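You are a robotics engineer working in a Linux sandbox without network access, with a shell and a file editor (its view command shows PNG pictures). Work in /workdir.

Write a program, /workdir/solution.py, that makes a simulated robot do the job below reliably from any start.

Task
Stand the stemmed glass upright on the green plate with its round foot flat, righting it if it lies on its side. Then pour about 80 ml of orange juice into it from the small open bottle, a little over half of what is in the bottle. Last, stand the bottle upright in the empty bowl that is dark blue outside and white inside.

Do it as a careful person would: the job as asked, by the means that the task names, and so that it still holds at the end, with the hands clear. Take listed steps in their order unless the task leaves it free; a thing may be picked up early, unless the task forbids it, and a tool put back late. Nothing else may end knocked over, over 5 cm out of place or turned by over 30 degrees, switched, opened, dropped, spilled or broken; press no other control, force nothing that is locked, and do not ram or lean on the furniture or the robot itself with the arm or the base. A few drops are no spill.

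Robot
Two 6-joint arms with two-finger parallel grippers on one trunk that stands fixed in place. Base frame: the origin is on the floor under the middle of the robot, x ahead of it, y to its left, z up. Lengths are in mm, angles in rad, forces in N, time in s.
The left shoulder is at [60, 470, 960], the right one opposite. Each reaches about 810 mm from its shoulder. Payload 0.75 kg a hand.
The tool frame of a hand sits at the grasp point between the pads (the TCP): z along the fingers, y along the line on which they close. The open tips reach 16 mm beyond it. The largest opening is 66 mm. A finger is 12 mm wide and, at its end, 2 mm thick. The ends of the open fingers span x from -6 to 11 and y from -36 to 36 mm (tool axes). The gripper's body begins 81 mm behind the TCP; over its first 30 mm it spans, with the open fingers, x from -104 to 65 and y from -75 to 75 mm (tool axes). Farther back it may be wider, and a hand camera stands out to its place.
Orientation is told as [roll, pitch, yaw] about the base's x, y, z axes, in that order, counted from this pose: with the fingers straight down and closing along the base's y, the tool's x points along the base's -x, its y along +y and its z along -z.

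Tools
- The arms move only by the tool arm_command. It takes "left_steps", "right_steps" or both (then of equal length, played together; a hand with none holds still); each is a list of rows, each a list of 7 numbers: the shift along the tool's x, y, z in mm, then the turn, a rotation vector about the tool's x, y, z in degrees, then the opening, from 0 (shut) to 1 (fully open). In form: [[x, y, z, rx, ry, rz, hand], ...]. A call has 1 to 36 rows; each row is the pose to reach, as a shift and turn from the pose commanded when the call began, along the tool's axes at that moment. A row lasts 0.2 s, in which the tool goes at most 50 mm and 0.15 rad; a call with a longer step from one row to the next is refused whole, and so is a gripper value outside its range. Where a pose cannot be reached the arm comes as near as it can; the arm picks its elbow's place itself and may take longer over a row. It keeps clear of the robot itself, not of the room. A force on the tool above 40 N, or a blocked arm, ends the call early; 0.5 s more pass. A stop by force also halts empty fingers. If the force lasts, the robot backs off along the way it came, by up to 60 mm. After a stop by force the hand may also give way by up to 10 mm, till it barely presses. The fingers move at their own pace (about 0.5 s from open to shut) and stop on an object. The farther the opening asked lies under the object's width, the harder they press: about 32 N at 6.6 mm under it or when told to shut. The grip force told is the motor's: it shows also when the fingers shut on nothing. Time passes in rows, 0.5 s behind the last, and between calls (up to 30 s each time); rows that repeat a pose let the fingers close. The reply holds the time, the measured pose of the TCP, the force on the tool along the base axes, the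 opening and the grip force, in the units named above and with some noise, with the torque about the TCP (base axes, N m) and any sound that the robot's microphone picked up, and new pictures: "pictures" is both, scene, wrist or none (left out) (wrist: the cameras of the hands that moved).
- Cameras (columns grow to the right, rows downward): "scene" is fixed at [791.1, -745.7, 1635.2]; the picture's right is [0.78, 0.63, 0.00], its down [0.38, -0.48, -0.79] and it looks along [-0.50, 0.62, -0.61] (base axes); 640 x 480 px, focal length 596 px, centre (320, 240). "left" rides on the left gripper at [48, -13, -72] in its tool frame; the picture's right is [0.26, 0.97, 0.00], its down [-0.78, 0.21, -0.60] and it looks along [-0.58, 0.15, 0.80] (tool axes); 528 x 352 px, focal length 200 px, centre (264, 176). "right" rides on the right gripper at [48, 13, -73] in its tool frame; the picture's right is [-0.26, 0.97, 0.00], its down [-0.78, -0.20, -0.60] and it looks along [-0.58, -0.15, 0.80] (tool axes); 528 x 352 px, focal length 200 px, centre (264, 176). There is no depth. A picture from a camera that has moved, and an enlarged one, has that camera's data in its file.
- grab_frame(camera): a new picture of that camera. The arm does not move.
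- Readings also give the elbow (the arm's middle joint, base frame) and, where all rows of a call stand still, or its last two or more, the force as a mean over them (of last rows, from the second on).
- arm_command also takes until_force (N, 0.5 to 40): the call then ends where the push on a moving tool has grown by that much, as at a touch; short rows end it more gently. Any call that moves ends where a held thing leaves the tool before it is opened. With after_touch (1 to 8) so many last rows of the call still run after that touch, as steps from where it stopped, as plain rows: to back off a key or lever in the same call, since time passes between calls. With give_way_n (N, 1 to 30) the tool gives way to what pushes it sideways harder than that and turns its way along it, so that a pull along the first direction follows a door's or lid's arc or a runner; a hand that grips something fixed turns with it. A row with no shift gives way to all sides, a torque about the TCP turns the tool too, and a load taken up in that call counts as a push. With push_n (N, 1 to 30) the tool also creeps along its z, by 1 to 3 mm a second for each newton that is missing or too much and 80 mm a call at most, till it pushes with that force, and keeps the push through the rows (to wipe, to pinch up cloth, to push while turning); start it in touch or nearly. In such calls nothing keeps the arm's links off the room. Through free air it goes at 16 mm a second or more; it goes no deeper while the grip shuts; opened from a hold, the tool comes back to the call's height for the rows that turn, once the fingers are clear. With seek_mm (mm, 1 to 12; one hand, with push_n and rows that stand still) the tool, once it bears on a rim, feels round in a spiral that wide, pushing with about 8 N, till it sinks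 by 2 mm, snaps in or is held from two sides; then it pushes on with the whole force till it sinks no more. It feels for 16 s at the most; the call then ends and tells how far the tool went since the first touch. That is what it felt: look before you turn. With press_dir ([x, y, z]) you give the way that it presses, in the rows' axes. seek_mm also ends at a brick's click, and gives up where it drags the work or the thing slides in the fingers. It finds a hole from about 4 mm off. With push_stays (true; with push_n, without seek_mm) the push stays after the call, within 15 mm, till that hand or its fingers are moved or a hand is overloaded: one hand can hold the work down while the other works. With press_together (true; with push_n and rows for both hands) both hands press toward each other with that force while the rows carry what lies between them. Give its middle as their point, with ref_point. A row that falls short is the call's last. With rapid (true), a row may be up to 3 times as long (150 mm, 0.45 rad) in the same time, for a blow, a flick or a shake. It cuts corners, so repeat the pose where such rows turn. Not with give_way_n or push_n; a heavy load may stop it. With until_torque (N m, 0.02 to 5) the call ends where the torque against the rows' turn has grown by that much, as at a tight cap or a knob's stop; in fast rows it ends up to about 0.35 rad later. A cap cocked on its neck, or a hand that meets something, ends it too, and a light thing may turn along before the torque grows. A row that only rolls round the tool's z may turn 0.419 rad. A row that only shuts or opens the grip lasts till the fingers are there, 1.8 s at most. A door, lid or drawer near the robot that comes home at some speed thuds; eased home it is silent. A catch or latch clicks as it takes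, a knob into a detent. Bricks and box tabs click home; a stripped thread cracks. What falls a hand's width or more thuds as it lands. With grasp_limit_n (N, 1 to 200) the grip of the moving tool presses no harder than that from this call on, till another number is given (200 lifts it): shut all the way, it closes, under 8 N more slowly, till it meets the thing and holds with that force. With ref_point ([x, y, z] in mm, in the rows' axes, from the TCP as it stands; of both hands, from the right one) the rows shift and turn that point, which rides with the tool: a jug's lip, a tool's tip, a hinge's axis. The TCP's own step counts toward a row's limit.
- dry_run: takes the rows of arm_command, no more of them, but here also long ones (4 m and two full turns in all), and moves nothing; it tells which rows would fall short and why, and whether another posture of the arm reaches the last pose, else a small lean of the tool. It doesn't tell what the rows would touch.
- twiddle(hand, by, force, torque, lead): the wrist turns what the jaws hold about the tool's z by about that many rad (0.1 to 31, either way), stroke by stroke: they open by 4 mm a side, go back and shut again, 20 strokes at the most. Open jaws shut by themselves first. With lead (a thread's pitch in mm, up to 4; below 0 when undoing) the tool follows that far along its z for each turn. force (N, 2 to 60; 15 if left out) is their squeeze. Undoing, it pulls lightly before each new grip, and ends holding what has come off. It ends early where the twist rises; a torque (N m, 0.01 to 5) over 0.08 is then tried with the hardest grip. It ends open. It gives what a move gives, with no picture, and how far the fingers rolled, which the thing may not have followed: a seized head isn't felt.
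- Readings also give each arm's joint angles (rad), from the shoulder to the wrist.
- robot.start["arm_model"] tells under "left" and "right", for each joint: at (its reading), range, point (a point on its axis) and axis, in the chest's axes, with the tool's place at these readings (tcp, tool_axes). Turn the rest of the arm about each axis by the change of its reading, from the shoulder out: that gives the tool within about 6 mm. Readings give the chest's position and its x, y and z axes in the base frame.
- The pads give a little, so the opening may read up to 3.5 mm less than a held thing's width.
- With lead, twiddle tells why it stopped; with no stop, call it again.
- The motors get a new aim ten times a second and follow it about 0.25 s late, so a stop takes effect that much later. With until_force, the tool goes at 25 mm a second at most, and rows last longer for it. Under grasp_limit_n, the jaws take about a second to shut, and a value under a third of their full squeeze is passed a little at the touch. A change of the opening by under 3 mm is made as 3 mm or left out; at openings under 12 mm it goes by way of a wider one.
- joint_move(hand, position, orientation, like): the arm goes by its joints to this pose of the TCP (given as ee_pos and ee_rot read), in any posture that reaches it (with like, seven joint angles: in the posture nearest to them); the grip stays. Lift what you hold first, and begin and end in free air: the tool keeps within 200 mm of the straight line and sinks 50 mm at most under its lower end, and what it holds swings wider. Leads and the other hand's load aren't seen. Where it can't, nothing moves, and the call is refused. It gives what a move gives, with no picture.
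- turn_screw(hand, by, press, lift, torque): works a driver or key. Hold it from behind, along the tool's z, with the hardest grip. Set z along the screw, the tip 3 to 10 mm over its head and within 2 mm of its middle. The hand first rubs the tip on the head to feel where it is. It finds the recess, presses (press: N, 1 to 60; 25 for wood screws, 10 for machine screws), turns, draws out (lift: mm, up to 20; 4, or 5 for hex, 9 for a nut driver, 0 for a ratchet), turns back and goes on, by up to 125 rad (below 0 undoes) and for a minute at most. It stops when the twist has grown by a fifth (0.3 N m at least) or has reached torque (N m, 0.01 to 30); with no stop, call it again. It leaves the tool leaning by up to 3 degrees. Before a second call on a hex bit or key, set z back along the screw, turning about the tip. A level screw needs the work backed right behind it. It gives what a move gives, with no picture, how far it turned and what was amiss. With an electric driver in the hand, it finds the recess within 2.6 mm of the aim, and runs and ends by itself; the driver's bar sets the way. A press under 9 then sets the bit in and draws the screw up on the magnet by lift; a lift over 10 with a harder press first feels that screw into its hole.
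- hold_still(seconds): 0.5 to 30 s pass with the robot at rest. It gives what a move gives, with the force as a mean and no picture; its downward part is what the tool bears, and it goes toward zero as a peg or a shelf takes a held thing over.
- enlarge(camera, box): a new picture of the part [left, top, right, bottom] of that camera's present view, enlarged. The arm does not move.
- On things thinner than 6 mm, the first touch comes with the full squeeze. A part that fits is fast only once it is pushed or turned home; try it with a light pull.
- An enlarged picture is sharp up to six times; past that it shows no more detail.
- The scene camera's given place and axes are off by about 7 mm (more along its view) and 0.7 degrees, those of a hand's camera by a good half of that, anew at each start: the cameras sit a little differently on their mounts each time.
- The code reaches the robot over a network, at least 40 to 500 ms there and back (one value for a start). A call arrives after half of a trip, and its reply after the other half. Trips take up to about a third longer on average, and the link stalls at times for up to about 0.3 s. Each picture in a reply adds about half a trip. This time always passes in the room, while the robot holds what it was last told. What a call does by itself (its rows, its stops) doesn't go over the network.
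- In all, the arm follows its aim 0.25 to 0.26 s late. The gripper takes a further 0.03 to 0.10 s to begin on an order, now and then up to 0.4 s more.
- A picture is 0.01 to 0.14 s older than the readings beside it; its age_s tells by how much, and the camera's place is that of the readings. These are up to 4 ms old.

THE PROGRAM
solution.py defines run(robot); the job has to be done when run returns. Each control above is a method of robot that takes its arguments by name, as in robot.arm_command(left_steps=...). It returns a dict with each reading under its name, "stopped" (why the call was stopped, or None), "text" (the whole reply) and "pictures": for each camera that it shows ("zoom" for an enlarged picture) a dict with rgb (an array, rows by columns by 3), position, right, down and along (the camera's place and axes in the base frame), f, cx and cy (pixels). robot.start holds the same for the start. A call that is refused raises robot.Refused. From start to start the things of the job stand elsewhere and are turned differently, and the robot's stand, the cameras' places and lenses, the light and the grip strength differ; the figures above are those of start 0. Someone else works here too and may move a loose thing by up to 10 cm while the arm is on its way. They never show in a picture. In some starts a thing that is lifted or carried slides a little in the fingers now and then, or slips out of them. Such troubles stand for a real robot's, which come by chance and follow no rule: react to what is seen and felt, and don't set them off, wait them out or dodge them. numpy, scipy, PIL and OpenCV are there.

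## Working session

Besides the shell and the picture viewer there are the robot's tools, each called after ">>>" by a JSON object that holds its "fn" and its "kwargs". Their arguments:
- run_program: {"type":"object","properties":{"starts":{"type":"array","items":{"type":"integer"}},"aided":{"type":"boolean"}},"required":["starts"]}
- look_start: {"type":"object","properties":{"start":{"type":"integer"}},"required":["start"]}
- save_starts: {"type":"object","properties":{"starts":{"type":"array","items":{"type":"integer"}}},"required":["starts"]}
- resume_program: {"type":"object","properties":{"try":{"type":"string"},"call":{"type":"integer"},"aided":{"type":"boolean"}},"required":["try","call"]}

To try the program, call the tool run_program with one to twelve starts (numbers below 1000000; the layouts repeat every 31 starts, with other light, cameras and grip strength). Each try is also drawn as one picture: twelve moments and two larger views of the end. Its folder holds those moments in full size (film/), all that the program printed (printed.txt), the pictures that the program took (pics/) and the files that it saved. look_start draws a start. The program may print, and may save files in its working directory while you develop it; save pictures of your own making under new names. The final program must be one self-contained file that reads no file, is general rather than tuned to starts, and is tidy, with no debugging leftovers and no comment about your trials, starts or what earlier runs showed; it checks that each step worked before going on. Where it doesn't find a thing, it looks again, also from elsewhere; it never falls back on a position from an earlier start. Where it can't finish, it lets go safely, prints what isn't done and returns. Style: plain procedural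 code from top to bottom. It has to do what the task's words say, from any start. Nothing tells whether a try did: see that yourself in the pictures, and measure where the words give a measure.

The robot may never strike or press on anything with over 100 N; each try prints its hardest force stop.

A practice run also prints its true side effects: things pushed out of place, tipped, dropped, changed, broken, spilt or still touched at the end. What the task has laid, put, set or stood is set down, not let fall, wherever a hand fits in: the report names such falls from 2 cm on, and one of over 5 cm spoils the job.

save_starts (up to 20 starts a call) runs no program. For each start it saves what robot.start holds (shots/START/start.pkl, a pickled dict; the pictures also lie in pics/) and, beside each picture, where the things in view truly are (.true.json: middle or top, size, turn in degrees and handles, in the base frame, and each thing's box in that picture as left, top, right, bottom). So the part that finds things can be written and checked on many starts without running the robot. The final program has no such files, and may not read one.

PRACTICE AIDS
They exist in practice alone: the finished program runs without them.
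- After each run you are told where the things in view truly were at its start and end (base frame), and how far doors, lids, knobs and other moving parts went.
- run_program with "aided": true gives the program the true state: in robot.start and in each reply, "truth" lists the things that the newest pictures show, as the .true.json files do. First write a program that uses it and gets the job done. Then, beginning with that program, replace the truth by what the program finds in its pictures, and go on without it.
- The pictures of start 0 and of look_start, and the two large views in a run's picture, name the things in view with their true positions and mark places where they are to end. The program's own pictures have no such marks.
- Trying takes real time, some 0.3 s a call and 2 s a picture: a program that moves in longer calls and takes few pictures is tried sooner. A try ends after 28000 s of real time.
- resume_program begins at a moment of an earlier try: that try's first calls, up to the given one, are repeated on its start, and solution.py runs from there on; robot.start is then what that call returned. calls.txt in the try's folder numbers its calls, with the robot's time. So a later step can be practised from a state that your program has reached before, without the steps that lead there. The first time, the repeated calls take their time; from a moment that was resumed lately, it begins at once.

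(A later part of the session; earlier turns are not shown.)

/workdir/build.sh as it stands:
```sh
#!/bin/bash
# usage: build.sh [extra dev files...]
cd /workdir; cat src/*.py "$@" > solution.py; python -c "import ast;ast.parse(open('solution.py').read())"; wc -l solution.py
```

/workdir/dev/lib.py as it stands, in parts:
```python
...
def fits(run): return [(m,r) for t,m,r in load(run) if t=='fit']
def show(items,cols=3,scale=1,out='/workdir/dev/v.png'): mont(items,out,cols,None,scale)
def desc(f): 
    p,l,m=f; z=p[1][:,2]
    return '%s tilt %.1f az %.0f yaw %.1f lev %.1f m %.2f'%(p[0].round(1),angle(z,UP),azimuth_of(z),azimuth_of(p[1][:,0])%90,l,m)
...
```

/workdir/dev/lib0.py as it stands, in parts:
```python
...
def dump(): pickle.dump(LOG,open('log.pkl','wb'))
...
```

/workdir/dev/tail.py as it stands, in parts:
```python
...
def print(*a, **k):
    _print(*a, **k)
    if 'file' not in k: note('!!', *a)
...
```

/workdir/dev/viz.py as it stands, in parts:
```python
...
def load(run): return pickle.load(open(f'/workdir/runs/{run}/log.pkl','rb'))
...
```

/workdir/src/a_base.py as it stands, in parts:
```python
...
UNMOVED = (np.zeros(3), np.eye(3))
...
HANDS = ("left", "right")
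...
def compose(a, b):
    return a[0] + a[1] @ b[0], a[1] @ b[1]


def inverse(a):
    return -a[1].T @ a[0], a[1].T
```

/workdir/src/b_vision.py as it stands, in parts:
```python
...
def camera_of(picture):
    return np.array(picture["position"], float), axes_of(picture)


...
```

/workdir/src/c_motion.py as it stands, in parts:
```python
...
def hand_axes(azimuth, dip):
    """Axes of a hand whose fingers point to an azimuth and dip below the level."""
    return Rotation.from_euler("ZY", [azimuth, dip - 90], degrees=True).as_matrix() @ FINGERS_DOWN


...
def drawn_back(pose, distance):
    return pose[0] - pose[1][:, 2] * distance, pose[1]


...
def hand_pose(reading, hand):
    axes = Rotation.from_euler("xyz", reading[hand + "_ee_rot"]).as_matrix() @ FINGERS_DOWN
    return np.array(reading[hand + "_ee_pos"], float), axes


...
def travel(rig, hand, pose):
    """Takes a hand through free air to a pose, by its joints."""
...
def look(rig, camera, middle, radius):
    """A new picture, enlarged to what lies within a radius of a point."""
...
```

View /workdir/dev/v.png

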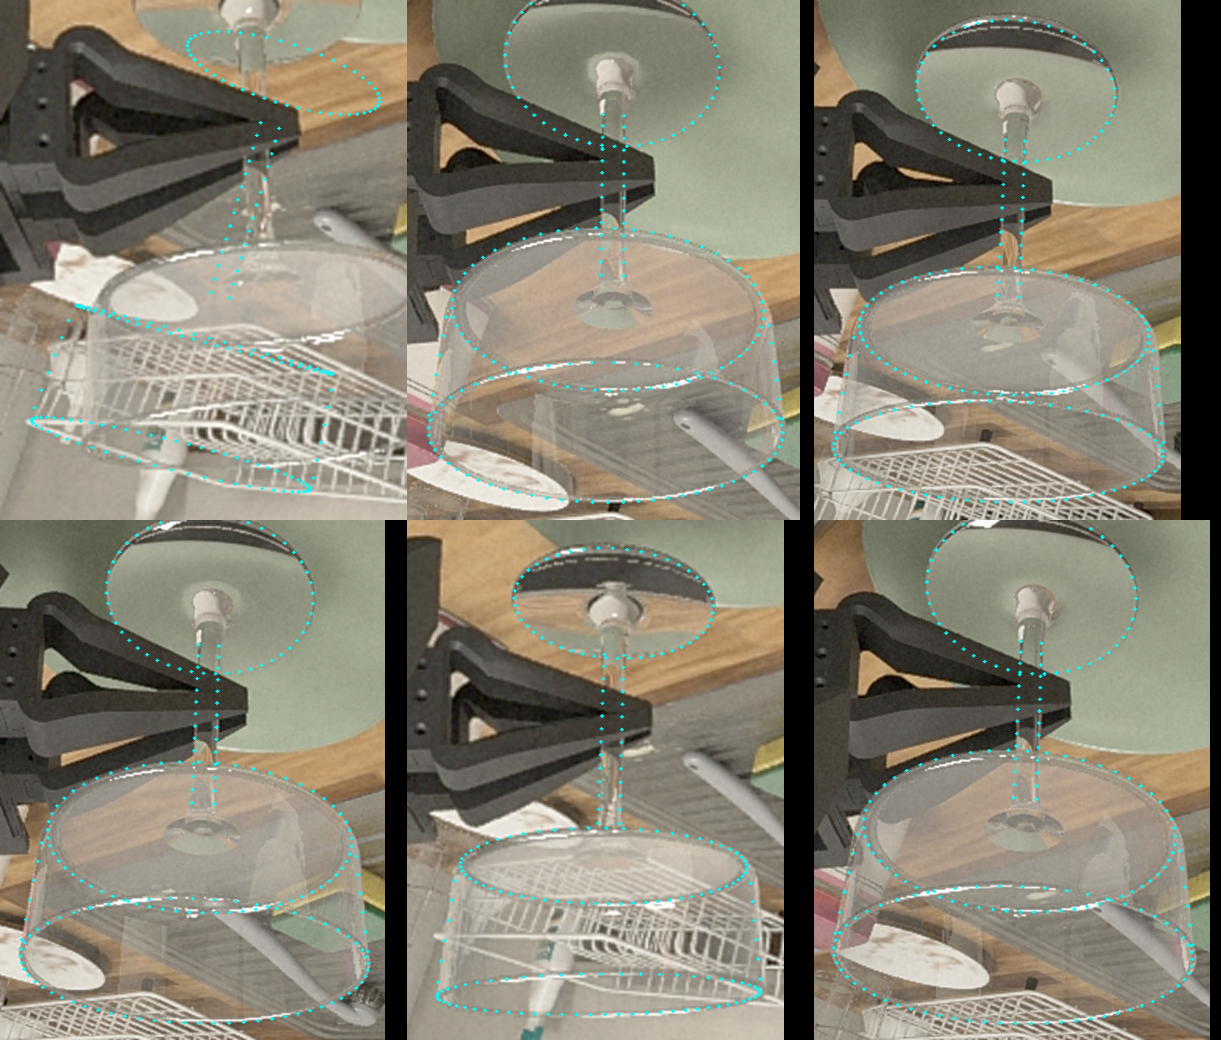

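```bash
cd /workdir; cat dev/viz.py dev/mont.py; cat > dev/t.py <<'EOF'
exec(open('/workdir/dev/lib.py').read())
for run in ('012_start0','013_start2','013_start4'):
    for m,r in fits(run):
        if m['outline'].startswith('bottle'): print(run,m['v'],m['who'],m['picture']['rgb'].shape,desc((r['pose'],r['level'],r['match'])))
EOF
python dev/t.py | cut -c1-170; for s in 2 4; do grep -n -E "grasp|lift<pick_glass|stand_in.*glass " runs/013_start$s/dbg.txt | head -9 | cut -c1-170; done
```

```text
import sys; sys.path.insert(0,'/workdir/dev')
from mont import mont
import pickle,time
def overlay(c,items,gamma=1,text=None):
    im=(255*(c['rgb']/255.)**gamma).astype(np.uint8).copy()
    for it,col in zip(items,[(0,255,255),(255,0,255),(0,255,0),(255,0,0)]):
        o,pose=it[:2]; lev=it[2] if len(it)>2 else 0
        for u in traced(c,o,pose,lev)[1]: cv2.circle(im,(int(round(u[0]*8)),int(round(u[1]*8))),5,col,-1,cv2.LINE_AA,3)
    if text: cv2.putText(im,text,(5,im.shape[0]-8),0,.5,(255,255,0),1,cv2.LINE_AA)
    return im
def truth(r,name):
    for t in r.get('truth',[]):
        if t['name']==name: return t
def load(run): return pickle.load(open(f'/workdir/runs/{run}/log.pkl','rb'))
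np.set_printoptions(precision=2,suppress=True,linewidth=200)
import sys,os
from PIL import Image,ImageDraw
def mont(files,out,cols=3,labels=None,scale=1):
    ims=[Image.open(f).convert('RGB') if isinstance(f,str) else Image.fromarray(f) for f in files]
    if scale!=1: ims=[i.resize((int(i.width*scale),int(i.height*scale)),Image.LANCZOS) for i in ims]
    w=max(i.width for i in ims);h=max(i.height for i in ims)
    rows=(len(ims)+cols-1)//cols
    M=Image.new('RGB',(w*cols,h*rows))
    for k,i in enumerate(ims):
        if labels: ImageDraw.Draw(i).text((4,4),str(labels[k]),fill=(255,255,0))
        M.paste(i,((k%cols)*w,(k//cols)*h))
    M.save(out)
if __name__=='__main__':
    mont(sys.argv[3:],sys.argv[1],int(sys.argv[2]),[os.path.basename(f) for f in sys.argv[3:]])
012_start0 14 seek_bottle<pick_bottle (480, 640, 3) [421.9 336.3 915.5] tilt 8.0 az -75 yaw 20.6 lev 65.0 m 0.76
012_start0 15 pick_bottle<serve_juice (352, 528, 3) [451.6 326.9 899.6] tilt 1.7 az 158 yaw 23.7 lev 71.0 m 0.83
012_start0 16 close_on_bottle<pick_bottle (352, 528, 3) [452.  326.9 899.5] tilt 2.2 az -147 yaw 24.3 lev 70.5 m 0.82
012_start0 17 close_on_bottle<pick_bottle (352, 528, 3) [452.4 327.2 898.5] tilt 1.5 az -136 yaw 25.0 lev 70.1 m 0.81
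012_start0 18 hand_over<serve_juice (352, 528, 3) [ 316.3  117.2 1063.5] tilt 1.2 az 84 yaw 57.6 lev 71.3 m 0.75
012_start0 19 close_on_bottle<hand_over (352, 528, 3) [ 332.2  115.4 1053.7] tilt 1.0 az 70 yaw 48.9 lev 70.5 m 0.78
012_start0 20 close_on_bottle<hand_over (352, 528, 3) [ 325.7  107.6 1056.6] tilt 1.0 az -177 yaw 45.4 lev 70.6 m 0.75
012_start0 21 held_level<pour (352, 528, 3) [ 324.1  105.4 1059.5] tilt 0.5 az 85 yaw 45.9 lev 43.8 m 0.67
012_start0 22 held_level<levels (352, 528, 3) [ 340.9  -29.2 1074.7] tilt 1.0 az 91 yaw 60.3 lev 65.9 m 0.68
012_start0 23 levels<experiment (352, 528, 3) [ 350.1  -32.5 1052.3] tilt 0.9 az -37 yaw 63.1 lev 69.2 m 0.70
012_start0 26 held_level<levels (352, 528, 3) [ 341.7  -28.3 1078.3] tilt 0.4 az 85 yaw 60.6 lev 53.9 m 0.71
012_start0 27 levels<experiment (352, 528, 3) [ 350.5  -31.1 1055.3] tilt 3.6 az -57 yaw 62.2 lev 57.4 m 0.70
012_start0 30 held_level<levels (352, 528, 3) [ 343.9  -26.6 1078.7] tilt 1.7 az -167 yaw 58.5 lev 42.9 m 0.78
012_start0 31 levels<experiment (352, 528, 3) [ 351.   -33.  1054.4] tilt 3.2 az -50 yaw 64.6 lev 45.8 m 0.66
012_start0 34 held_level<levels (352, 528, 3) [ 341.9  -28.2 1080.1] tilt 0.5 az 98 yaw 60.9 lev 29.1 m 0.77
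012_start0 35 levels<experiment (352, 528, 3) [ 350.1  -30.5 1057.9] tilt 3.3 az -54 yaw 61.7 lev 33.5 m 0.59
012_start0 37 hand_over<stand_bottle (352, 528, 3) [ 335.7   93.7 1025.3] tilt 1.3 az 77 yaw 56.0 lev 33.1 m 0.56
012_start0 38 close_on_bottle<hand_over (352, 528, 3) [ 333.3   94.2 1027.1] tilt 2.8 az -9 yaw 55.6 lev 32.3 m 0.53
012_start0 39 close_on_bottle<hand_over (352, 528, 3) [ 331.9   95.5 1029.3] tilt 4.7 az -19 yaw 56.2 lev 30.7 m 0.49
012_start0 41 stand_in<stand_bottle (352, 528, 3) [ 471.3  170.9 1004. ] tilt 3.6 az -142 yaw 54.4 lev 32.7 m 0.94
012_start0 43 stand_in<stand_bottle (352, 528, 3) [506.4 157.7 987.8] tilt 1.7 az 148 yaw 55.7 lev 32.9 m 0.86
012_start0 45 stand_in<stand_bottle (352, 528, 3) [506.8 166.  944. ] tilt 5.0 az -121 yaw 55.1 lev 33.1 m 0.91
012_start0 47 stand_bottle (352, 528, 3) [518.3 174.1 900.1] tilt 2.2 az -177 yaw 55.2 lev 23.6 m 0.93
013_start2 13 seek_bottle<pick_bottle (480, 640, 3) [461.4 285.4 905.6] tilt 2.4 az -76 yaw 40.6 lev 69.8 m 0.77
013_start2 14 pick_bottle<serve_juice (352, 528, 3) [463.6 265.1 896.9] tilt 2.1 az 26 yaw 45.0 lev 70.3 m 0.80
013_start2 15 close_on_bottle<pick_bottle (352, 528, 3) [466.  263.3 897.5] tilt 2.8 az 11 yaw 41.7 lev 70.3 m 0.70
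013_start2 16 close_on_bottle<pick_bottle (352, 528, 3) [466.6 262.2 898.4] tilt 2.5 az 8 yaw 42.5 lev 70.0 m 0.62
013_start2 17 hand_over<serve_juice (352, 528, 3) [ 356.5   58.9 1016. ] tilt 1.7 az 101 yaw 56.8 lev 70.2 m 0.52
013_start2 18 close_on_bottle<hand_over (352, 528, 3) [ 351.9   92.3 1043.8] tilt 1.7 az -31 yaw 52.6 lev 70.4 m 0.59
013_start2 19 close_on_bottle<hand_over (352, 528, 3) [ 347.   102.2 1048.1] tilt 2.8 az -77 yaw 60.5 lev 70.3 m 0.73
013_start2 20 hand_over<serve_juice (352, 528, 3) [ 357.9   66.9 1014.8] tilt 3.3 az 45 yaw 47.6 lev 70.3 m 0.54
013_start2 21 close_on_bottle<hand_over (352, 528, 3) [ 348.4   96.7 1038.7] tilt 2.9 az -45 yaw 49.2 lev 70.5 m 0.61
013_start2 22 close_on_bottle<hand_over (352, 528, 3) [ 357.1  106.8 1048.1] tilt 4.3 az -87 yaw 53.2 lev 70.3 m 0.81
013_start2 23 measure_held<measure_held (352, 528, 3) [ 368.7  106.5 1047.2] tilt 4.3 az -72 yaw 52.7 lev 74.2 m 0.49
013_start2 26 sight_glass<pour (352, 528, 3) [ 461.9 -100.2 1152.8] tilt 10.7 az 90 yaw 44.1 lev 70.1 m 0.65
013_start2 29 measure_held<measure_held (352, 528, 3) [ 536.8 -105.  1078.8] tilt 1.7 az -169 yaw 37.9 lev 66.8 m 0.51
013_start2 32 measure_held<measure_held (352, 528, 3) [ 528.   -94.4 1088.4] tilt 1.7 az 50 yaw 38.9 lev 61.3 m 0.52
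013_start2 35 measure_held<measure_held (352, 528, 3) [ 526.6  -86.3 1089.1] tilt 0.3 az -52 yaw 40.3 lev 33.7 m 0.58
013_start2 38 measure_held<measure_held (352, 528, 3) [ 523.   -87.3 1089.9] tilt 1.1 az 15 yaw 40.0 lev 33.3 m 0.58
013_start2 40 hand_over<stand_bottle (352, 528, 3) [333.2  61.5 986.4] tilt 4.0 az -41 yaw 53.2 lev 30.9 m 0.42
013_start2 41 close_on_bottle<hand_over (352, 528, 3) [346.   47.  958.6] tilt 8.5 az -50 yaw 53.9 lev 31.0 m 0.35
013_start2 43 hand_over<stand_bottle (352, 528, 3) [337.8  59.3 987.8] tilt 8.1 az -41 yaw 48.7 lev 31.0 m 0.37
013_start2 44 close_on_bottle<hand_over (352, 528, 3) [346.   49.6 975.3] tilt 6.1 az -28 yaw 45.5 lev 30.8 m 0.32
013_start2 45 close_on_bottle<hand_over (352, 528, 3) [344.3  52.8 987.9] tilt 6.1 az -46 yaw 49.3 lev 30.9 m 0.30
013_start2 47 hand_over<stand_bottle (352, 528, 3) [ 328.2   67.  1011.4] tilt 5.1 az -58 yaw 47.5 lev 30.9 m 0.38
013_start2 48 close_on_bottle<hand_over (352, 528, 3) [ 315.2   76.4 1036.6] tilt 6.8 az -54 yaw 54.8 lev 31.1 m 0.37
013_start2 49 close_on_bottle<hand_over (352, 528, 3) [ 319.3   75.7 1032.5] tilt 6.4 az -58 yaw 49.3 lev 30.9 m 0.37
013_start2 51 hand_over<stand_bottle (352, 528, 3) [338.4  56.8 990.4] tilt 4.0 az -81 yaw 49.7 lev 30.8 m 0.36
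013_start2 52 close_on_bottle<hand_over (352, 528, 3) [ 328.4   73.  1014. ] tilt 2.3 az -87 yaw 59.1 lev 30.9 m 0.41
013_start2 53 close_on_bottle<hand_over (352, 528, 3) [ 336.1   66.8 1001.1] tilt 1.3 az -50 yaw 60.5 lev 30.9 m 0.42
013_start2 55 hand_over<stand_bottle (352, 528, 3) [350.   36.6 967.3] tilt 10.8 az -19 yaw 47.2 lev 30.9 m 0.34
013_start2 56 close_on_bottle<hand_over (352, 528, 3) [356.5  38.9 953.9] tilt 8.3 az -25 yaw 42.7 lev 31.1 m 0.34
013_start2 57 close_on_bottle<hand_over (352, 528, 3) [356.6  39.1 962.2] tilt 7.0 az -19 yaw 49.7 lev 31.0 m 0.31
013_start2 59 hand_over<stand_bottle (352, 528, 3) [ 337.    59.9 1010.7] tilt 8.8 az -24 yaw 51.3 lev 31.0 m 0.31
013_start2 60 close_on_bottle<hand_over (352, 528, 3) [ 338.5   60.8 1003.2] tilt 8.8 az -17 yaw 49.8 lev 30.8 m 0.32
013_start2 61 close_on_bottle<hand_over (352, 528, 3) [345.2  61.  995.4] tilt 9.3 az -22 yaw 45.9 lev 30.9 m 0.32
013_start2 63 hand_over<stand_bottle (352, 528, 3) [ 333.7   66.2 1026.1] tilt 6.1 az 8 yaw 50.3 lev 30.9 m 0.35
013_start2 64 close_on_bottle<hand_over (352, 528, 3) [ 321.8   84.2 1036. ] tilt 6.3 az 2 yaw 52.6 lev 30.8 m 0.31
013_start2 65 close_on_bottle<hand_over (352, 528, 3) [ 322.    85.8 1039.6] tilt 9.0 az -7 yaw 57.5 lev 31.0 m 0.40
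013_start2 67 hand_over<stand_bottle (352, 528, 3) [ 333.1   70.6 1028.4] tilt 2.8 az 14 yaw 49.6 lev 30.9 m 0.38
013_start2 68 close_on_bottle<hand_over (352, 528, 3) [ 330.    67.5 1026.3] tilt 5.1 az 14 yaw 54.3 lev 30.9 m 0.32
013_start2 69 close_on_bottle<hand_over (352, 528, 3) [ 334.8   61.5 1012.1] tilt 7.8 az 10 yaw 60.0 lev 30.8 m 0.34
013_start2 71 hand_over<stand_bottle (352, 528, 3) [ 329.6   65.2 1025.9] tilt 6.3 az 23 yaw 51.0 lev 30.8 m 0.34
013_start2 72 close_on_bottle<hand_over (352, 528, 3) [ 328.4   75.  1026.5] tilt 6.8 az 10 yaw 47.8 lev 30.8 m 0.32
013_start2 73 close_on_bottle<hand_over (352, 528, 3) [ 321.3   75.9 1034. ] tilt 5.7 az 5 yaw 44.3 lev 30.9 m 0.30
013_start2 74 hand_over<put_back (352, 528, 3) [ 331.5   54.6 1010.2] tilt 8.6 az 5 yaw 42.3 lev 30.8 m 0.28
013_start4 13 seek_bottle<pick_bottle (480, 640, 3) [380.1 193.5 884.8] tilt 1.5 az 119 yaw 26.0 lev 71.1 m 0.88
013_start4 14 pick_bottle<serve_juice (352, 528, 3) [388.6 221.2 900.5] tilt 3.2 az -142 yaw 25.9 lev 69.6 m 0.73
013_start4 15 close_on_bottle<pick_bottle (352, 528, 3) [385.2 218.3 898.8] tilt 3.0 az -141 yaw 20.4 lev 70.1 m 0.71
013_start4 16 close_on_bottle<pick_bottle (352, 528, 3) [385.  216.8 899.9] tilt 3.0 az -167 yaw 22.5 lev 70.1 m 0.68
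013_start4 17 hand_over<serve_juice (352, 528, 3) [ 338.4  143.5 1046.1] tilt 5.4 az -97 yaw 56.8 lev 69.6 m 0.89
013_start4 18 close_on_bottle<hand_over (352, 528, 3) [ 353.2  162.5 1054.9] tilt 10.4 az -110 yaw 60.9 lev 69.4 m 0.73
013_start4 19 close_on_bottle<hand_over (352, 528, 3) [ 352.7  175.1 1044.3] tilt 10.1 az -105 yaw 56.1 lev 69.6 m 0.38
013_start4 20 measure_held<measure_held (352, 528, 3) [ 346.5  191.3 1057.3] tilt 10.0 az -121 yaw 65.7 lev 91.3 m 0.31
013_start4 23 sight_glass<pour (352, 528, 3) [ 408.5 -136.4 1172.6] tilt 4.1 az 6 yaw 54.5 lev 69.7 m 0.45
013_start4 26 measure_held<measure_held (352, 528, 3) [ 456.4  -56.1 1087.7] tilt 1.1 az 153 yaw 56.5 lev 97.1 m 0.35
013_start4 29 measure_held<measure_held (352, 528, 3) [ 445.8  -63.9 1104.8] tilt 2.4 az 96 yaw 56.4 lev 92.5 m 0.35
013_start4 43 hand_over<put_back (352, 528, 3) [ 328.    40.5 1047.8] tilt 7.4 az -49 yaw 37.3 lev 69.5 m 0.50
013_start4 44 close_on_bottle<hand_over (352, 528, 3) [ 319.2   46.8 1036.3] tilt 0.5 az 12 yaw 37.1 lev 69.6 m 0.37
013_start4 45 close_on_bottle<hand_over (352, 528, 3) [ 316.3   48.4 1032.2] tilt 7.8 az -54 yaw 31.0 lev 69.7 m 0.48
14:#14 17.2 set_grip<grasp r at [ 511.1 -396.   936.1] err [-0.9 -0.3 -2.8] [-0.   0.4 -0.1] F [8. 3. 9.] w 5.0 31.3 q4,5 -0.13 1.34  
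15:#15 20.1 lift<pick_glass r at [ 513.8 -395.7 1064.5] err [  1.8   0.  -14.4] [-0.2  1.7 -0.3] F [-12.  -4. -10.] w 4.7 30.7 q4,5 -0.13 1.79  
18:   v7 stand_in<stand_glass dish plate [ 556.5 -182.5  899.6] tilt 0.1 az -148 yaw 90.0 level 0.0 match 0.00 (0.4s)
19:   v8 stand_in<stand_glass search glass [ 547.3 -170.2  958.9] tilt 4.3 az 94 yaw 29.5 level 0.0 match 0.45 (0.3s)
23:   v9 stand_in<stand_glass dish plate [ 556.2 -182.3  900.2] tilt 0.1 az -47 yaw 90.0 level 0.0 match 0.00 (0.5s)
24:   v10 stand_in<stand_glass search glass [ 552.7 -178.1  930.4] tilt 1.2 az 1 yaw 26.0 level 0.0 match 0.53 (0.3s)
46:#47 64.5 set_grip<grasp l at [470.7 263.1 979.5] err [-4.1  2.8 -4.6] [ 0.4  0.8 -0.2] F [-12.   3.   1.] w 47.7 31.3 q4,5 0.52 0.67  
60:#61 87.6 set_grip<grasp r at [ 351.1   99.3 1083.8] err [ 2.3 -3.  -9.6] [-0.8  0.4 -0.4] F [ -7. -12.  -0.] w 50.2 30.9 q4,5 0.15 -0.46  
76:#77 112.3 set_grip<grasp r at [ 357.8  105.5 1082.6] err [ -1.6  -0.1 -10.7] [-1.   0.5  0.3] F [-4. -6.  4.] w 44.3 31.0 q4,5 0.49 -0.52  
14:#14 17.3 set_grip<grasp r at [ 487.3 -362.5  960.6] err [ 0.1  0.7 -1.8] [-0.1  0.5  0. ] F [-1. -0.  6.] w 8.6 25.1 q4,5 -0.11 1.40  
15:#15 20.1 lift<pick_glass r at [ 488.  -362.5 1094.9] err [ 0.8  0.7 -7.5] [-0.2  1.1  0.1] F [-24.  -6. -15.] w 8.6 25.0 q4,5 -0.12 1.87  
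18:   v7 stand_in<stand_glass dish plate [ 508.6 -179.9  900. ] tilt 0.3 az -65 yaw 0.0 level 0.0 match 0.00 (0.4s)
19:   v8 stand_in<stand_glass search glass [ 526.7 -182.8  966.7] tilt 2.8 az 3 yaw 31.0 level 0.0 match 0.54 (0.3s)
23:   v9 stand_in<stand_glass dish plate [ 509.  -180.4  900.1] tilt 0.4 az 115 yaw 90.0 level 0.0 match 0.00 (0.5s)
24:   v10 stand_in<stand_glass search glass [ 505.2 -176.7  933.1] tilt 0.5 az 156 yaw 33.3 level 0.0 match 0.47 (0.3s)
48:#49 65.3 set_grip<grasp l at [381.7 213.8 981.1] err [ 0.5 -1.7  1.2] [-0.1 -0.3  0. ] F [ 6. -3. 10.] w 47.5 25.3 q4,5 0.65 0.65  
62:#63 87.5 set_grip<grasp r at [ 355.3  168.1 1077.8] err [ 13.4  -5.9 -16.9] [-0.6  2.  -1.3] F [ -6. -26.  -0.] w 44.3 24.2 q4,5 0.45 -0.55  
177:#169 258.1 set_grip<grasp l at [ 317.    36.3 1112.7] err [-6.7 -2.4 -5.6] [ 0.2  1.  -0.3] F [-7.  9. -0.] w 48.3 24.9 q4,5 0.03 1.16  stops so far: 1, the hardest a
```

```bash
cd /workdir; cat > dev/t.py <<'EOF'
exec(open('/workdir/dev/lib.py').read())
ims=[]
for run,vs in (('012_start0',(18,20,22,37,39)),('013_start2',(17,19,26,35,40)),('013_start4',(17,18,20,23,43))):
    F={m['v']:m for m,r in fits(run)}
    ims+=[F[v]['picture']['rgb'][::-1,::-1].copy() for v in vs]
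show([ims[i*5+j] for j in range(5) for i in range(3)],3,0.9)
EOF
python dev/t.py
```

```text
(no output)
```

View /workdir/dev/v.png

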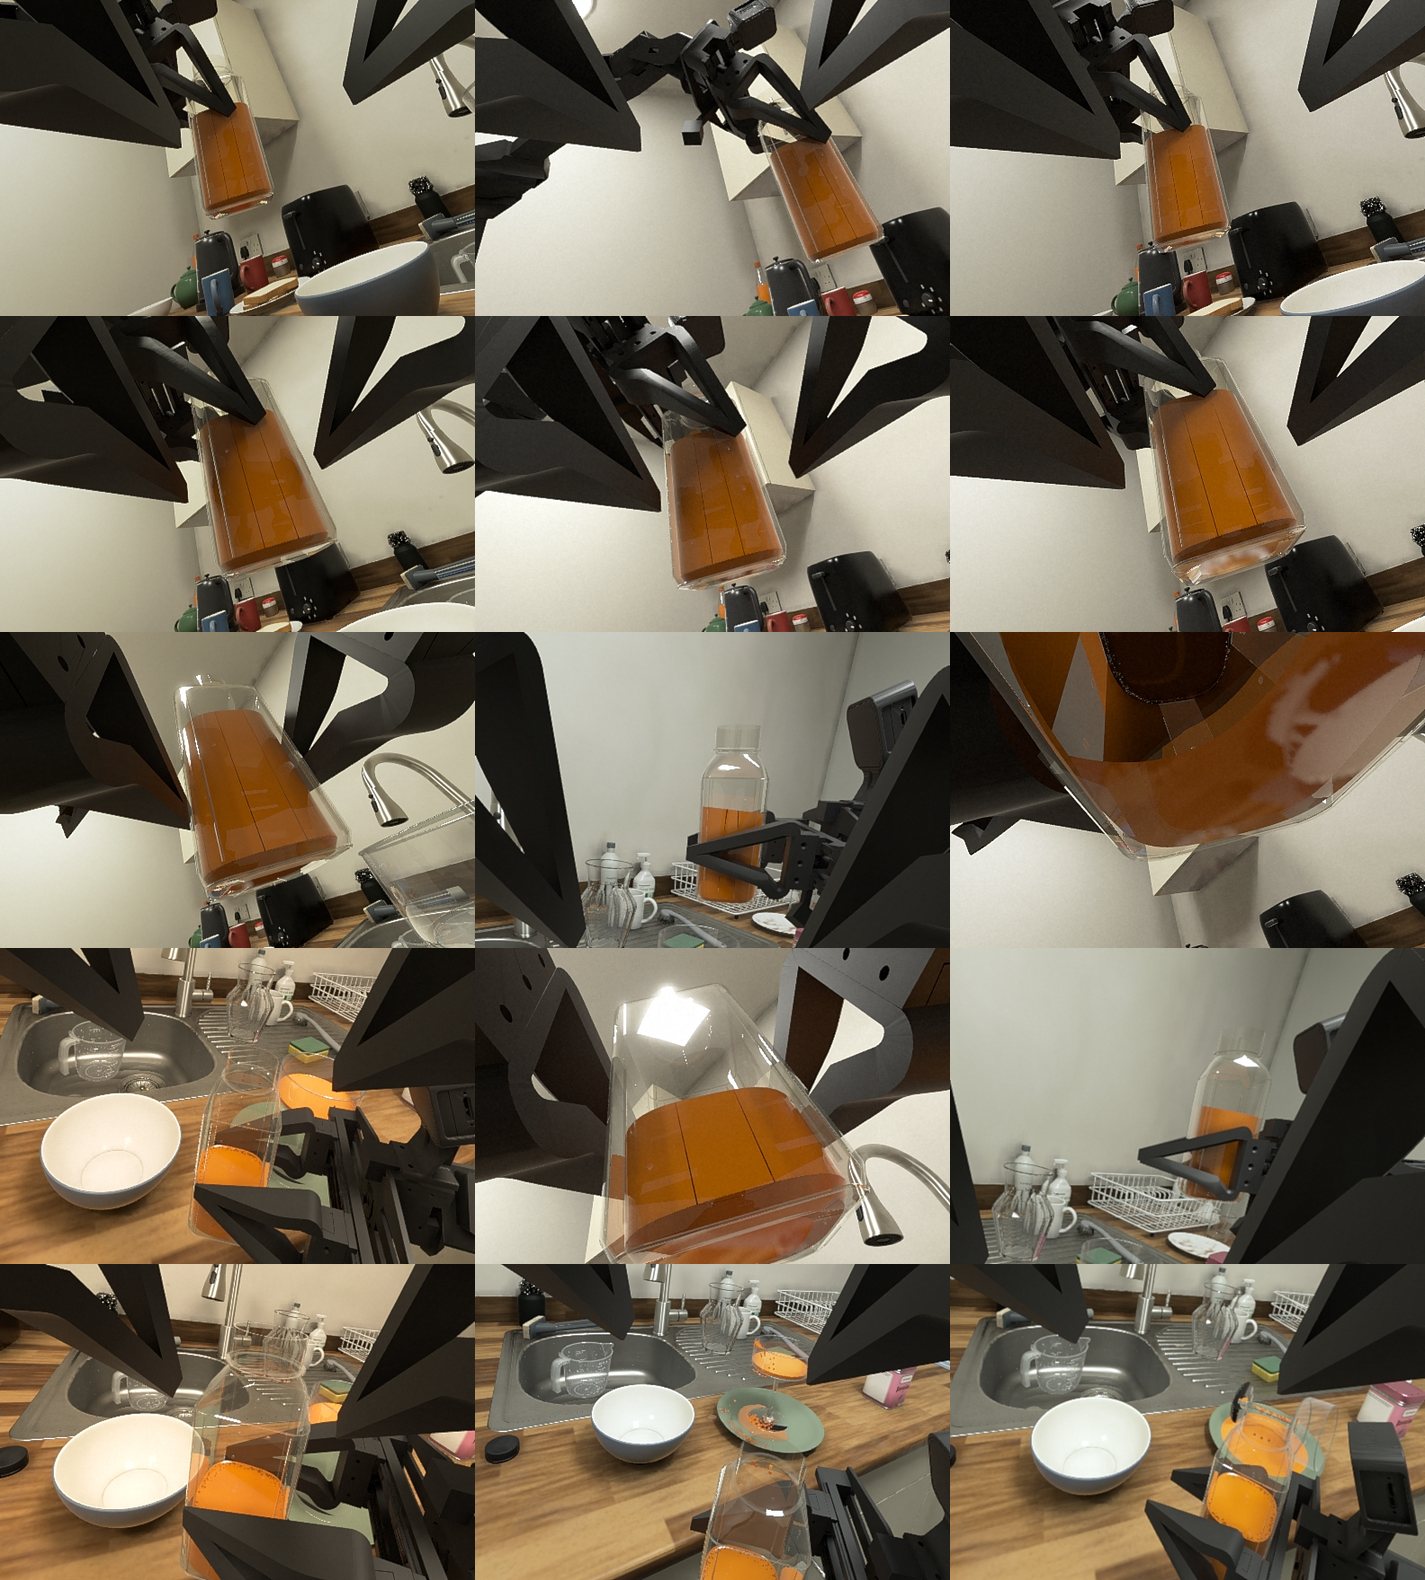

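```bash
cd /workdir; cat > dev/exp2.py <<'EOF'

import pickle
def run(robot):
    rig = SimpleNamespace(robot=robot, reading=robot.start, aim={}, opening={}, mount={}, trim={"scene": UNMOVED}, holder=None)
    for hand in HANDS:
        rig.aim[hand], rig.opening[hand], rig.trim[hand] = hand_pose(robot.start, hand), 1.0, UNMOVED
        rig.mount[hand] = compose(inverse(rig.aim[hand]), camera_of(robot.start["pictures"][hand]))
    T = {t['name']: t for t in robot.start['truth']}
    out = dict(truth=T, start=robot.start)
    out['scene'] = look(rig, 'scene', np.array([470., -380, 950]), 190)
    out['scene_none'] = look(rig, 'scene', np.array([470., 0, 950]), 190)
    middle = np.array([470., -380, 952])
    travel(rig, 'right', drawn_back((middle, hand_axes(90, 92)), 175))
    out['right'] = look(rig, 'right', middle, 200)
    pickle.dump(out, open('log.pkl', 'wb'))
EOF
./build.sh dev/exp2.py
```

```text
1037 solution.py
```

>>> {"fn": "run_program", "kwargs": {"starts": [0,1,2,3,4,5,6,7,8,9,10,11], "aided": true}}

```text
start 0: the program ran to its end; ended at 2 s after 4 calls; force stops 0; side effects: none; picture: runs/014_start0/film.png
truly, at the start (base frame, mm): coupe glass middle [467.0, -332.0, 948.0], turned -160.0 degrees; side plate middle [456.0, -103.0, 910.0], turned 75.0 degrees; juice bottle middle [449.0, 324.0, 964.0], turned 115.0 degrees; cereal bowl middle [493.0, 145.0, 934.0], turned -136.0 degrees; lid middle [480.0, -480.0, 1007.0], turned -90.0 degrees; tea tin middle [480.0, -480.0, 956.0], turned -90.0 degrees; bottle cap middle [570.0, 290.0, 908.0], turned -90.0 degrees
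truly, at the end (base frame, mm): coupe glass middle [467.0, -332.0, 948.0], turned -160.0 degrees; side plate middle [456.0, -103.0, 910.0], turned 75.0 degrees; juice bottle middle [449.0, 324.0, 964.0], turned 115.0 degrees; cereal bowl middle [493.0, 145.0, 934.0], turned -136.0 degrees; lid middle [480.0, -480.0, 1007.0], turned -90.0 degrees; tea tin middle [480.0, -480.0, 956.0], turned -90.0 degrees; sponge middle [725.0, -357.0, 914.0]; bottle cap middle [570.0, 290.0, 908.0], turned -90.0 degrees; cut glass carafe middle [844.0, -226.0, 994.0], turned -82.0 degrees; dish brush middle [810.0, -472.0, 917.0], turned -2.0 degrees

start 1: the program ran to its end; ended at 2 s after 4 calls; force stops 0; side effects: none; picture: runs/014_start1/film.png
truly, at the start (base frame, mm): coupe glass middle [474.0, -345.0, 957.0], turned -126.0 degrees; side plate middle [448.0, -182.0, 910.0], turned -172.0 degrees; juice bottle middle [452.0, 269.0, 964.0], turned 9.0 degrees; cereal bowl middle [456.0, 80.0, 934.0], turned 72.0 degrees; lid middle [480.0, -480.0, 1007.0], turned -90.0 degrees; tea tin middle [480.0, -480.0, 956.0], turned -90.0 degrees; bottle cap middle [570.0, 290.0, 908.0], turned -90.0 degrees
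truly, at the end (base frame, mm): coupe glass middle [474.0, -345.0, 957.0], turned -126.0 degrees; side plate middle [448.0, -182.0, 910.0], turned -172.0 degrees; juice bottle middle [452.0, 269.0, 964.0], turned 9.0 degrees; cereal bowl middle [456.0, 80.0, 934.0], turned 72.0 degrees; lid middle [480.0, -480.0, 1007.0], turned -90.0 degrees; tea tin middle [480.0, -480.0, 956.0], turned -90.0 degrees; sponge middle [725.0, -329.0, 914.0]; bottle cap middle [570.0, 290.0, 908.0], turned -90.0 degrees; dish brush middle [810.0, -444.0, 917.0], turned -2.0 degrees; cut glass carafe middle [844.0, -199.0, 994.0], turned -82.0 degrees

start 2: the program ran to its end; ended at 3 s after 4 calls; force stops 0; side effects: none; picture: runs/014_start2/film.png
truly, at the start (base frame, mm): coupe glass middle [517.0, -382.0, 948.0], turned -160.0 degrees; side plate middle [548.0, -180.0, 910.0], turned 72.0 degrees; juice bottle middle [460.0, 274.0, 964.0], turned -48.0 degrees; cereal bowl middle [565.0, 60.0, 934.0], turned -90.0 degrees; lid middle [530.0, -530.0, 1007.0], turned -90.0 degrees; tea tin middle [530.0, -530.0, 956.0], turned -90.0 degrees
truly, at the end (base frame, mm): coupe glass middle [517.0, -382.0, 948.0], turned -160.0 degrees; side plate middle [548.0, -180.0, 910.0], turned 72.0 degrees; juice bottle middle [460.0, 274.0, 964.0], turned -48.0 degrees; cereal bowl middle [565.0, 60.0, 934.0], turned -90.0 degrees; lid middle [530.0, -530.0, 1007.0], turned -90.0 degrees; tea tin middle [530.0, -530.0, 956.0], turned -90.0 degrees; sponge middle [775.0, -401.0, 914.0]

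start 3: the program ran to its end; ended at 2 s after 4 calls; force stops 0; side effects: none; picture: runs/014_start3/film.png
truly, at the start (base frame, mm): coupe glass middle [522.0, -370.0, 952.0], turned -138.0 degrees; side plate middle [551.0, -269.0, 910.0], turned -167.0 degrees; juice bottle middle [531.0, 203.0, 964.0], turned 96.0 degrees; cereal bowl middle [556.0, -11.0, 934.0], turned 72.0 degrees; lid middle [530.0, -530.0, 1007.0], turned -90.0 degrees; tea tin middle [530.0, -530.0, 956.0], turned -90.0 degrees
truly, at the end (base frame, mm): coupe glass middle [522.0, -370.0, 952.0], turned -138.0 degrees; side plate middle [551.0, -269.0, 910.0], turned -167.0 degrees; juice bottle middle [531.0, 203.0, 964.0], turned 96.0 degrees; cereal bowl middle [556.0, -11.0, 934.0], turned 72.0 degrees; lid middle [530.0, -530.0, 1007.0], turned -90.0 degrees; tea tin middle [530.0, -530.0, 956.0], turned -90.0 degrees; sponge middle [775.0, -401.0, 914.0]

start 4: the program ran to its end; ended at 2 s after 4 calls; force stops 0; side effects: none; picture: runs/014_start4/film.png
truly, at the start (base frame, mm): coupe glass middle [486.0, -342.0, 957.0], turned -58.0 degrees; side plate middle [501.0, -182.0, 910.0], turned 48.0 degrees; juice bottle middle [379.0, 214.0, 964.0], turned -155.0 degrees; cereal bowl middle [515.0, 110.0, 934.0], turned -90.0 degrees; lid middle [480.0, -480.0, 1007.0], turned -90.0 degrees; tea tin middle [480.0, -480.0, 956.0], turned -90.0 degrees; bottle cap middle [570.0, 290.0, 908.0], turned -90.0 degrees
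truly, at the end (base frame, mm): coupe glass middle [486.0, -342.0, 957.0], turned -58.0 degrees; side plate middle [501.0, -182.0, 910.0], turned 48.0 degrees; juice bottle middle [379.0, 214.0, 964.0], turned -155.0 degrees; cereal bowl middle [515.0, 110.0, 934.0], turned -90.0 degrees; lid middle [480.0, -480.0, 1007.0], turned -90.0 degrees; tea tin middle [480.0, -480.0, 956.0], turned -90.0 degrees; sponge middle [725.0, -380.0, 914.0]; bottle cap middle [570.0, 290.0, 908.0], turned -90.0 degrees; cut glass carafe middle [844.0, -249.0, 994.0], turned -82.0 degrees; dish brush middle [810.0, -495.0, 917.0], turned -2.0 degrees

start 5: the program ran to its end; ended at 2 s after 4 calls; force stops 0; side effects: none; picture: runs/014_start5/film.png
truly, at the start (base frame, mm): coupe glass middle [481.0, -444.0, 948.0], turned -44.0 degrees; side plate middle [514.0, -257.0, 910.0], turned 53.0 degrees; juice bottle middle [374.0, 174.0, 964.0], turned -93.0 degrees; cereal bowl middle [515.0, 10.0, 934.0], turned -90.0 degrees; lid middle [480.0, -580.0, 1007.0], turned -90.0 degrees; tea tin middle [480.0, -580.0, 956.0], turned -90.0 degrees; tea towel middle [483.0, 720.0, 903.0], its own corners [[369.0, 553.0, 901.0], [374.0, 555.0, 903.0], [373.0, 562.0, 904.0], [373.0, 566.0, 906.0]], 27% lying open
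truly, at the end (base frame, mm): coupe glass middle [481.0, -444.0, 948.0], turned -44.0 degrees; side plate middle [514.0, -257.0, 910.0], turned 53.0 degrees; juice bottle middle [374.0, 174.0, 964.0], turned -93.0 degrees; cereal bowl middle [515.0, 10.0, 934.0], turned -90.0 degrees; lid middle [480.0, -580.0, 1007.0], turned -90.0 degrees; tea tin middle [480.0, -580.0, 956.0], turned -90.0 degrees; sponge middle [725.0, -447.0, 914.0]; tea towel middle [483.0, 720.0, 903.0], its own corners [[369.0, 553.0, 901.0], [374.0, 555.0, 903.0], [373.0, 562.0, 904.0], [373.0, 566.0, 906.0]], 27% lying open; cut glass carafe middle [844.0, -317.0, 994.0], turned -82.0 degrees; spray rocker middle [797.0, -84.0, 1151.0], turned to 0.0 degrees (shut 12.0, open 0.0); spray head middle [813.0, -96.0, 1139.0], slid to -0.0 (shut 0.0, open 150.0)
truly, parts that move: spray rocker turns from 12 (shut) to 0 (open) degrees: 0 at the start, 0 to 0 on the way, 0 at the end; spray head slides from 0 (shut) to 150 (open) mm: -0 at the start, -0 to -0 on the way, -0 at the end

start 6: the program ran to its end; ended at 3 s after 4 calls; force stops 0; side effects: none; picture: runs/014_start6/film.png
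truly, at the start (base frame, mm): coupe glass middle [480.0, -309.0, 952.0], turned -90.0 degrees; side plate middle [471.0, -198.0, 910.0], turned -104.0 degrees; juice bottle middle [437.0, 321.0, 964.0], turned 63.0 degrees; cereal bowl middle [517.0, 74.0, 934.0], turned 97.0 degrees; lid middle [480.0, -480.0, 1007.0], turned -90.0 degrees; tea tin middle [480.0, -480.0, 956.0], turned -90.0 degrees; bottle cap middle [570.0, 290.0, 908.0], turned -90.0 degrees
truly, at the end (base frame, mm): coupe glass middle [480.0, -309.0, 952.0], turned -90.0 degrees; side plate middle [471.0, -198.0, 910.0], turned -104.0 degrees; juice bottle middle [437.0, 321.0, 964.0], turned 63.0 degrees; cereal bowl middle [517.0, 74.0, 934.0], turned 97.0 degrees; lid middle [480.0, -480.0, 1007.0], turned -90.0 degrees; tea tin middle [480.0, -480.0, 956.0], turned -90.0 degrees; sponge middle [725.0, -410.0, 914.0]; bottle cap middle [570.0, 290.0, 908.0], turned -90.0 degrees; cut glass carafe middle [844.0, -279.0, 994.0], turned -82.0 degrees; dish brush middle [810.0, -525.0, 917.0], turned -2.0 degrees

start 7: the program ran to its end; ended at 2 s after 4 calls; force stops 0; side effects: none; picture: runs/014_start7/film.png
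truly, at the start (base frame, mm): coupe glass middle [467.0, -332.0, 948.0], turned -160.0 degrees; side plate middle [458.0, -121.0, 910.0], turned -176.0 degrees; juice bottle middle [419.0, 245.0, 964.0], turned -143.0 degrees; cereal bowl middle [515.0, 110.0, 934.0], turned -90.0 degrees; lid middle [480.0, -480.0, 1007.0], turned -90.0 degrees; tea tin middle [480.0, -480.0, 956.0], turned -90.0 degrees; bottle cap middle [570.0, 290.0, 908.0], turned -90.0 degrees
truly, at the end (base frame, mm): coupe glass middle [467.0, -332.0, 948.0], turned -160.0 degrees; side plate middle [458.0, -121.0, 910.0], turned -176.0 degrees; juice bottle middle [419.0, 245.0, 964.0], turned -143.0 degrees; cereal bowl middle [515.0, 110.0, 934.0], turned -90.0 degrees; lid middle [480.0, -480.0, 1007.0], turned -90.0 degrees; tea tin middle [480.0, -480.0, 956.0], turned -90.0 degrees; sponge middle [725.0, -361.0, 914.0]; bottle cap middle [570.0, 290.0, 908.0], turned -90.0 degrees; cut glass carafe middle [844.0, -230.0, 994.0], turned -82.0 degrees; dish brush middle [810.0, -476.0, 917.0], turned -2.0 degrees

start 8: the program ran to its end; ended at 3 s after 4 calls; force stops 0; side effects: none; picture: runs/014_start8/film.png
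truly, at the start (base frame, mm): coupe glass middle [467.0, -332.0, 948.0], turned -160.0 degrees; side plate middle [459.0, -132.0, 910.0], turned 110.0 degrees; juice bottle middle [430.0, 276.0, 964.0], turned -36.0 degrees; cereal bowl middle [515.0, 110.0, 934.0], turned -90.0 degrees; lid middle [480.0, -480.0, 1007.0], turned -90.0 degrees; tea tin middle [480.0, -480.0, 956.0], turned -90.0 degrees; bottle cap middle [570.0, 290.0, 908.0], turned -90.0 degrees
truly, at the end (base frame, mm): coupe glass middle [467.0, -332.0, 948.0], turned -160.0 degrees; side plate middle [459.0, -132.0, 910.0], turned 110.0 degrees; juice bottle middle [430.0, 276.0, 964.0], turned -36.0 degrees; cereal bowl middle [515.0, 110.0, 934.0], turned -90.0 degrees; lid middle [480.0, -480.0, 1007.0], turned -90.0 degrees; tea tin middle [480.0, -480.0, 956.0], turned -90.0 degrees; sponge middle [725.0, -393.0, 914.0]; bottle cap middle [570.0, 290.0, 908.0], turned -90.0 degrees; cut glass carafe middle [844.0, -263.0, 994.0], turned -82.0 degrees; dish brush middle [810.0, -508.0, 917.0], turned -2.0 degrees

start 9: the program ran to its end; ended at 2 s after 4 calls; force stops 0; side effects: none; picture: runs/014_start9/film.png
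truly, at the start (base frame, mm): coupe glass middle [417.0, -382.0, 948.0], turned -160.0 degrees; side plate middle [427.0, -177.0, 910.0], turned -41.0 degrees; juice bottle middle [347.0, 209.0, 964.0], turned 22.0 degrees; cereal bowl middle [485.0, 81.0, 934.0], turned 173.0 degrees; lid middle [430.0, -530.0, 1007.0], turned -90.0 degrees; tea tin middle [430.0, -530.0, 956.0], turned -90.0 degrees; bottle cap middle [520.0, 240.0, 908.0], turned -90.0 degrees; tea towel middle [433.0, 770.0, 903.0], its own corners [[319.0, 603.0, 901.0], [324.0, 605.0, 903.0], [323.0, 612.0, 904.0], [323.0, 616.0, 906.0]], 27% lying open; slice of bread middle [666.0, 507.0, 926.0]; slice of bread middle [664.0, 510.0, 913.0]; bread plate middle [665.0, 510.0, 910.0], turned -90.0 degrees; sponge middle [675.0, -439.0, 914.0]
truly, at the end (base frame, mm): coupe glass middle [417.0, -382.0, 948.0], turned -160.0 degrees; side plate middle [427.0, -177.0, 910.0], turned -41.0 degrees; juice bottle middle [347.0, 209.0, 964.0], turned 22.0 degrees; cereal bowl middle [485.0, 81.0, 934.0], turned 173.0 degrees; lid middle [430.0, -530.0, 1007.0], turned -90.0 degrees; tea tin middle [430.0, -530.0, 956.0], turned -90.0 degrees; sponge middle [675.0, -439.0, 914.0]; cut glass carafe middle [794.0, -309.0, 994.0], turned -82.0 degrees; bottle cap middle [520.0, 240.0, 908.0], turned -90.0 degrees; tea towel middle [433.0, 770.0, 903.0], its own corners [[319.0, 603.0, 901.0], [324.0, 605.0, 903.0], [323.0, 612.0, 904.0], [323.0, 616.0, 906.0]], 27% lying open; dish brush middle [760.0, -554.0, 917.0], turned -2.0 degrees; slice of bread middle [666.0, 507.0, 926.0]; slice of bread middle [664.0, 510.0, 913.0]; spray head middle [763.0, -46.0, 1139.0], slid to -0.0 (shut 0.0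, open 150.0); bread plate middle [665.0, 510.0, 910.0], turned -90.0 degrees
truly, parts that move: spray head slides from 0 (shut) to 150 (open) mm: -0 at the start, -0 to -0 on the way, -0 at the end

start 10: the program ran to its end; ended at 4 s after 4 calls; force stops 0; side effects: none; picture: runs/014_start10/film.png
truly, at the start (base frame, mm): coupe glass middle [534.0, -397.0, 957.0], turned -60.0 degrees; side plate middle [555.0, -237.0, 910.0], turned 23.0 degrees; juice bottle middle [497.0, 263.0, 964.0], turned 151.0 degrees; cereal bowl middle [528.0, 86.0, 934.0], turned 113.0 degrees; lid middle [530.0, -530.0, 1007.0], turned -90.0 degrees; tea tin middle [530.0, -530.0, 956.0], turned -90.0 degrees
truly, at the end (base frame, mm): coupe glass middle [534.0, -397.0, 957.0], turned -60.0 degrees; side plate middle [555.0, -237.0, 910.0], turned 23.0 degrees; juice bottle middle [497.0, 263.0, 964.0], turned 151.0 degrees; cereal bowl middle [528.0, 86.0, 934.0], turned 113.0 degrees; lid middle [530.0, -530.0, 1007.0], turned -90.0 degrees; tea tin middle [530.0, -530.0, 956.0], turned -90.0 degrees; sponge middle [775.0, -390.0, 914.0]

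start 11: the program ran to its end; ended at 2 s after 4 calls; force stops 0; side effects: none; picture: runs/014_start11/film.png
truly, at the start (base frame, mm): coupe glass middle [456.0, -419.0, 951.0], turned -160.0 degrees; side plate middle [461.0, -308.0, 910.0], turned 13.0 degrees; juice bottle middle [377.0, 153.0, 964.0], turned 7.0 degrees; cereal bowl middle [515.0, 10.0, 934.0], turned -90.0 degrees; lid middle [480.0, -580.0, 1007.0], turned -90.0 degrees; tea tin middle [480.0, -580.0, 956.0], turned -90.0 degrees; tea towel middle [483.0, 720.0, 903.0], its own corners [[369.0, 553.0, 901.0], [374.0, 555.0, 903.0], [373.0, 562.0, 904.0], [373.0, 566.0, 906.0]], 27% lying open
truly, at the end (base frame, mm): coupe glass middle [456.0, -419.0, 951.0], turned -160.0 degrees; side plate middle [461.0, -308.0, 910.0], turned 13.0 degrees; juice bottle middle [377.0, 153.0, 964.0], turned 7.0 degrees; cereal bowl middle [515.0, 10.0, 934.0], turned -90.0 degrees; lid middle [480.0, -580.0, 1007.0], turned -90.0 degrees; tea tin middle [480.0, -580.0, 956.0], turned -90.0 degrees; sponge middle [725.0, -404.0, 914.0]; tea towel middle [483.0, 720.0, 903.0], its own corners [[369.0, 553.0, 901.0], [374.0, 555.0, 903.0], [373.0, 562.0, 904.0], [373.0, 566.0, 906.0]], 27% lying open; cut glass carafe middle [844.0, -273.0, 994.0], turned -82.0 degrees; spray rocker middle [797.0, -84.0, 1151.0], turned to 0.0 degrees (shut 12.0, open 0.0); spray head middle [813.0, -96.0, 1139.0], slid to -0.0 (shut 0.0, open 150.0); pause button middle [806.0, -90.0, 1177.0], slid to -0.0 (shut 3.0, open 0.0)
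truly, parts that move: spray rocker turns from 12 (shut) to 0 (open) degrees: 0 at the start, 0 to 0 on the way, 0 at the end; spray head slides from 0 (shut) to 150 (open) mm: -0 at the start, -0 to -0 on the way, -0 at the end; pause button slides from 3 (shut) to 0 (open) mm: -0 at the start, -0 to -0 on the way, -0 at the end
```

```bash
cd /workdir; cat > dev/t.py <<'EOF'
exec(open('/workdir/dev/lib.py').read())
D=[load(f'014_start{s}') for s in range(12)]
show([d['scene']['rgb'] for d in D[:6]],3,0.75)
EOF
python dev/t.py
```

```text
(no output)
```

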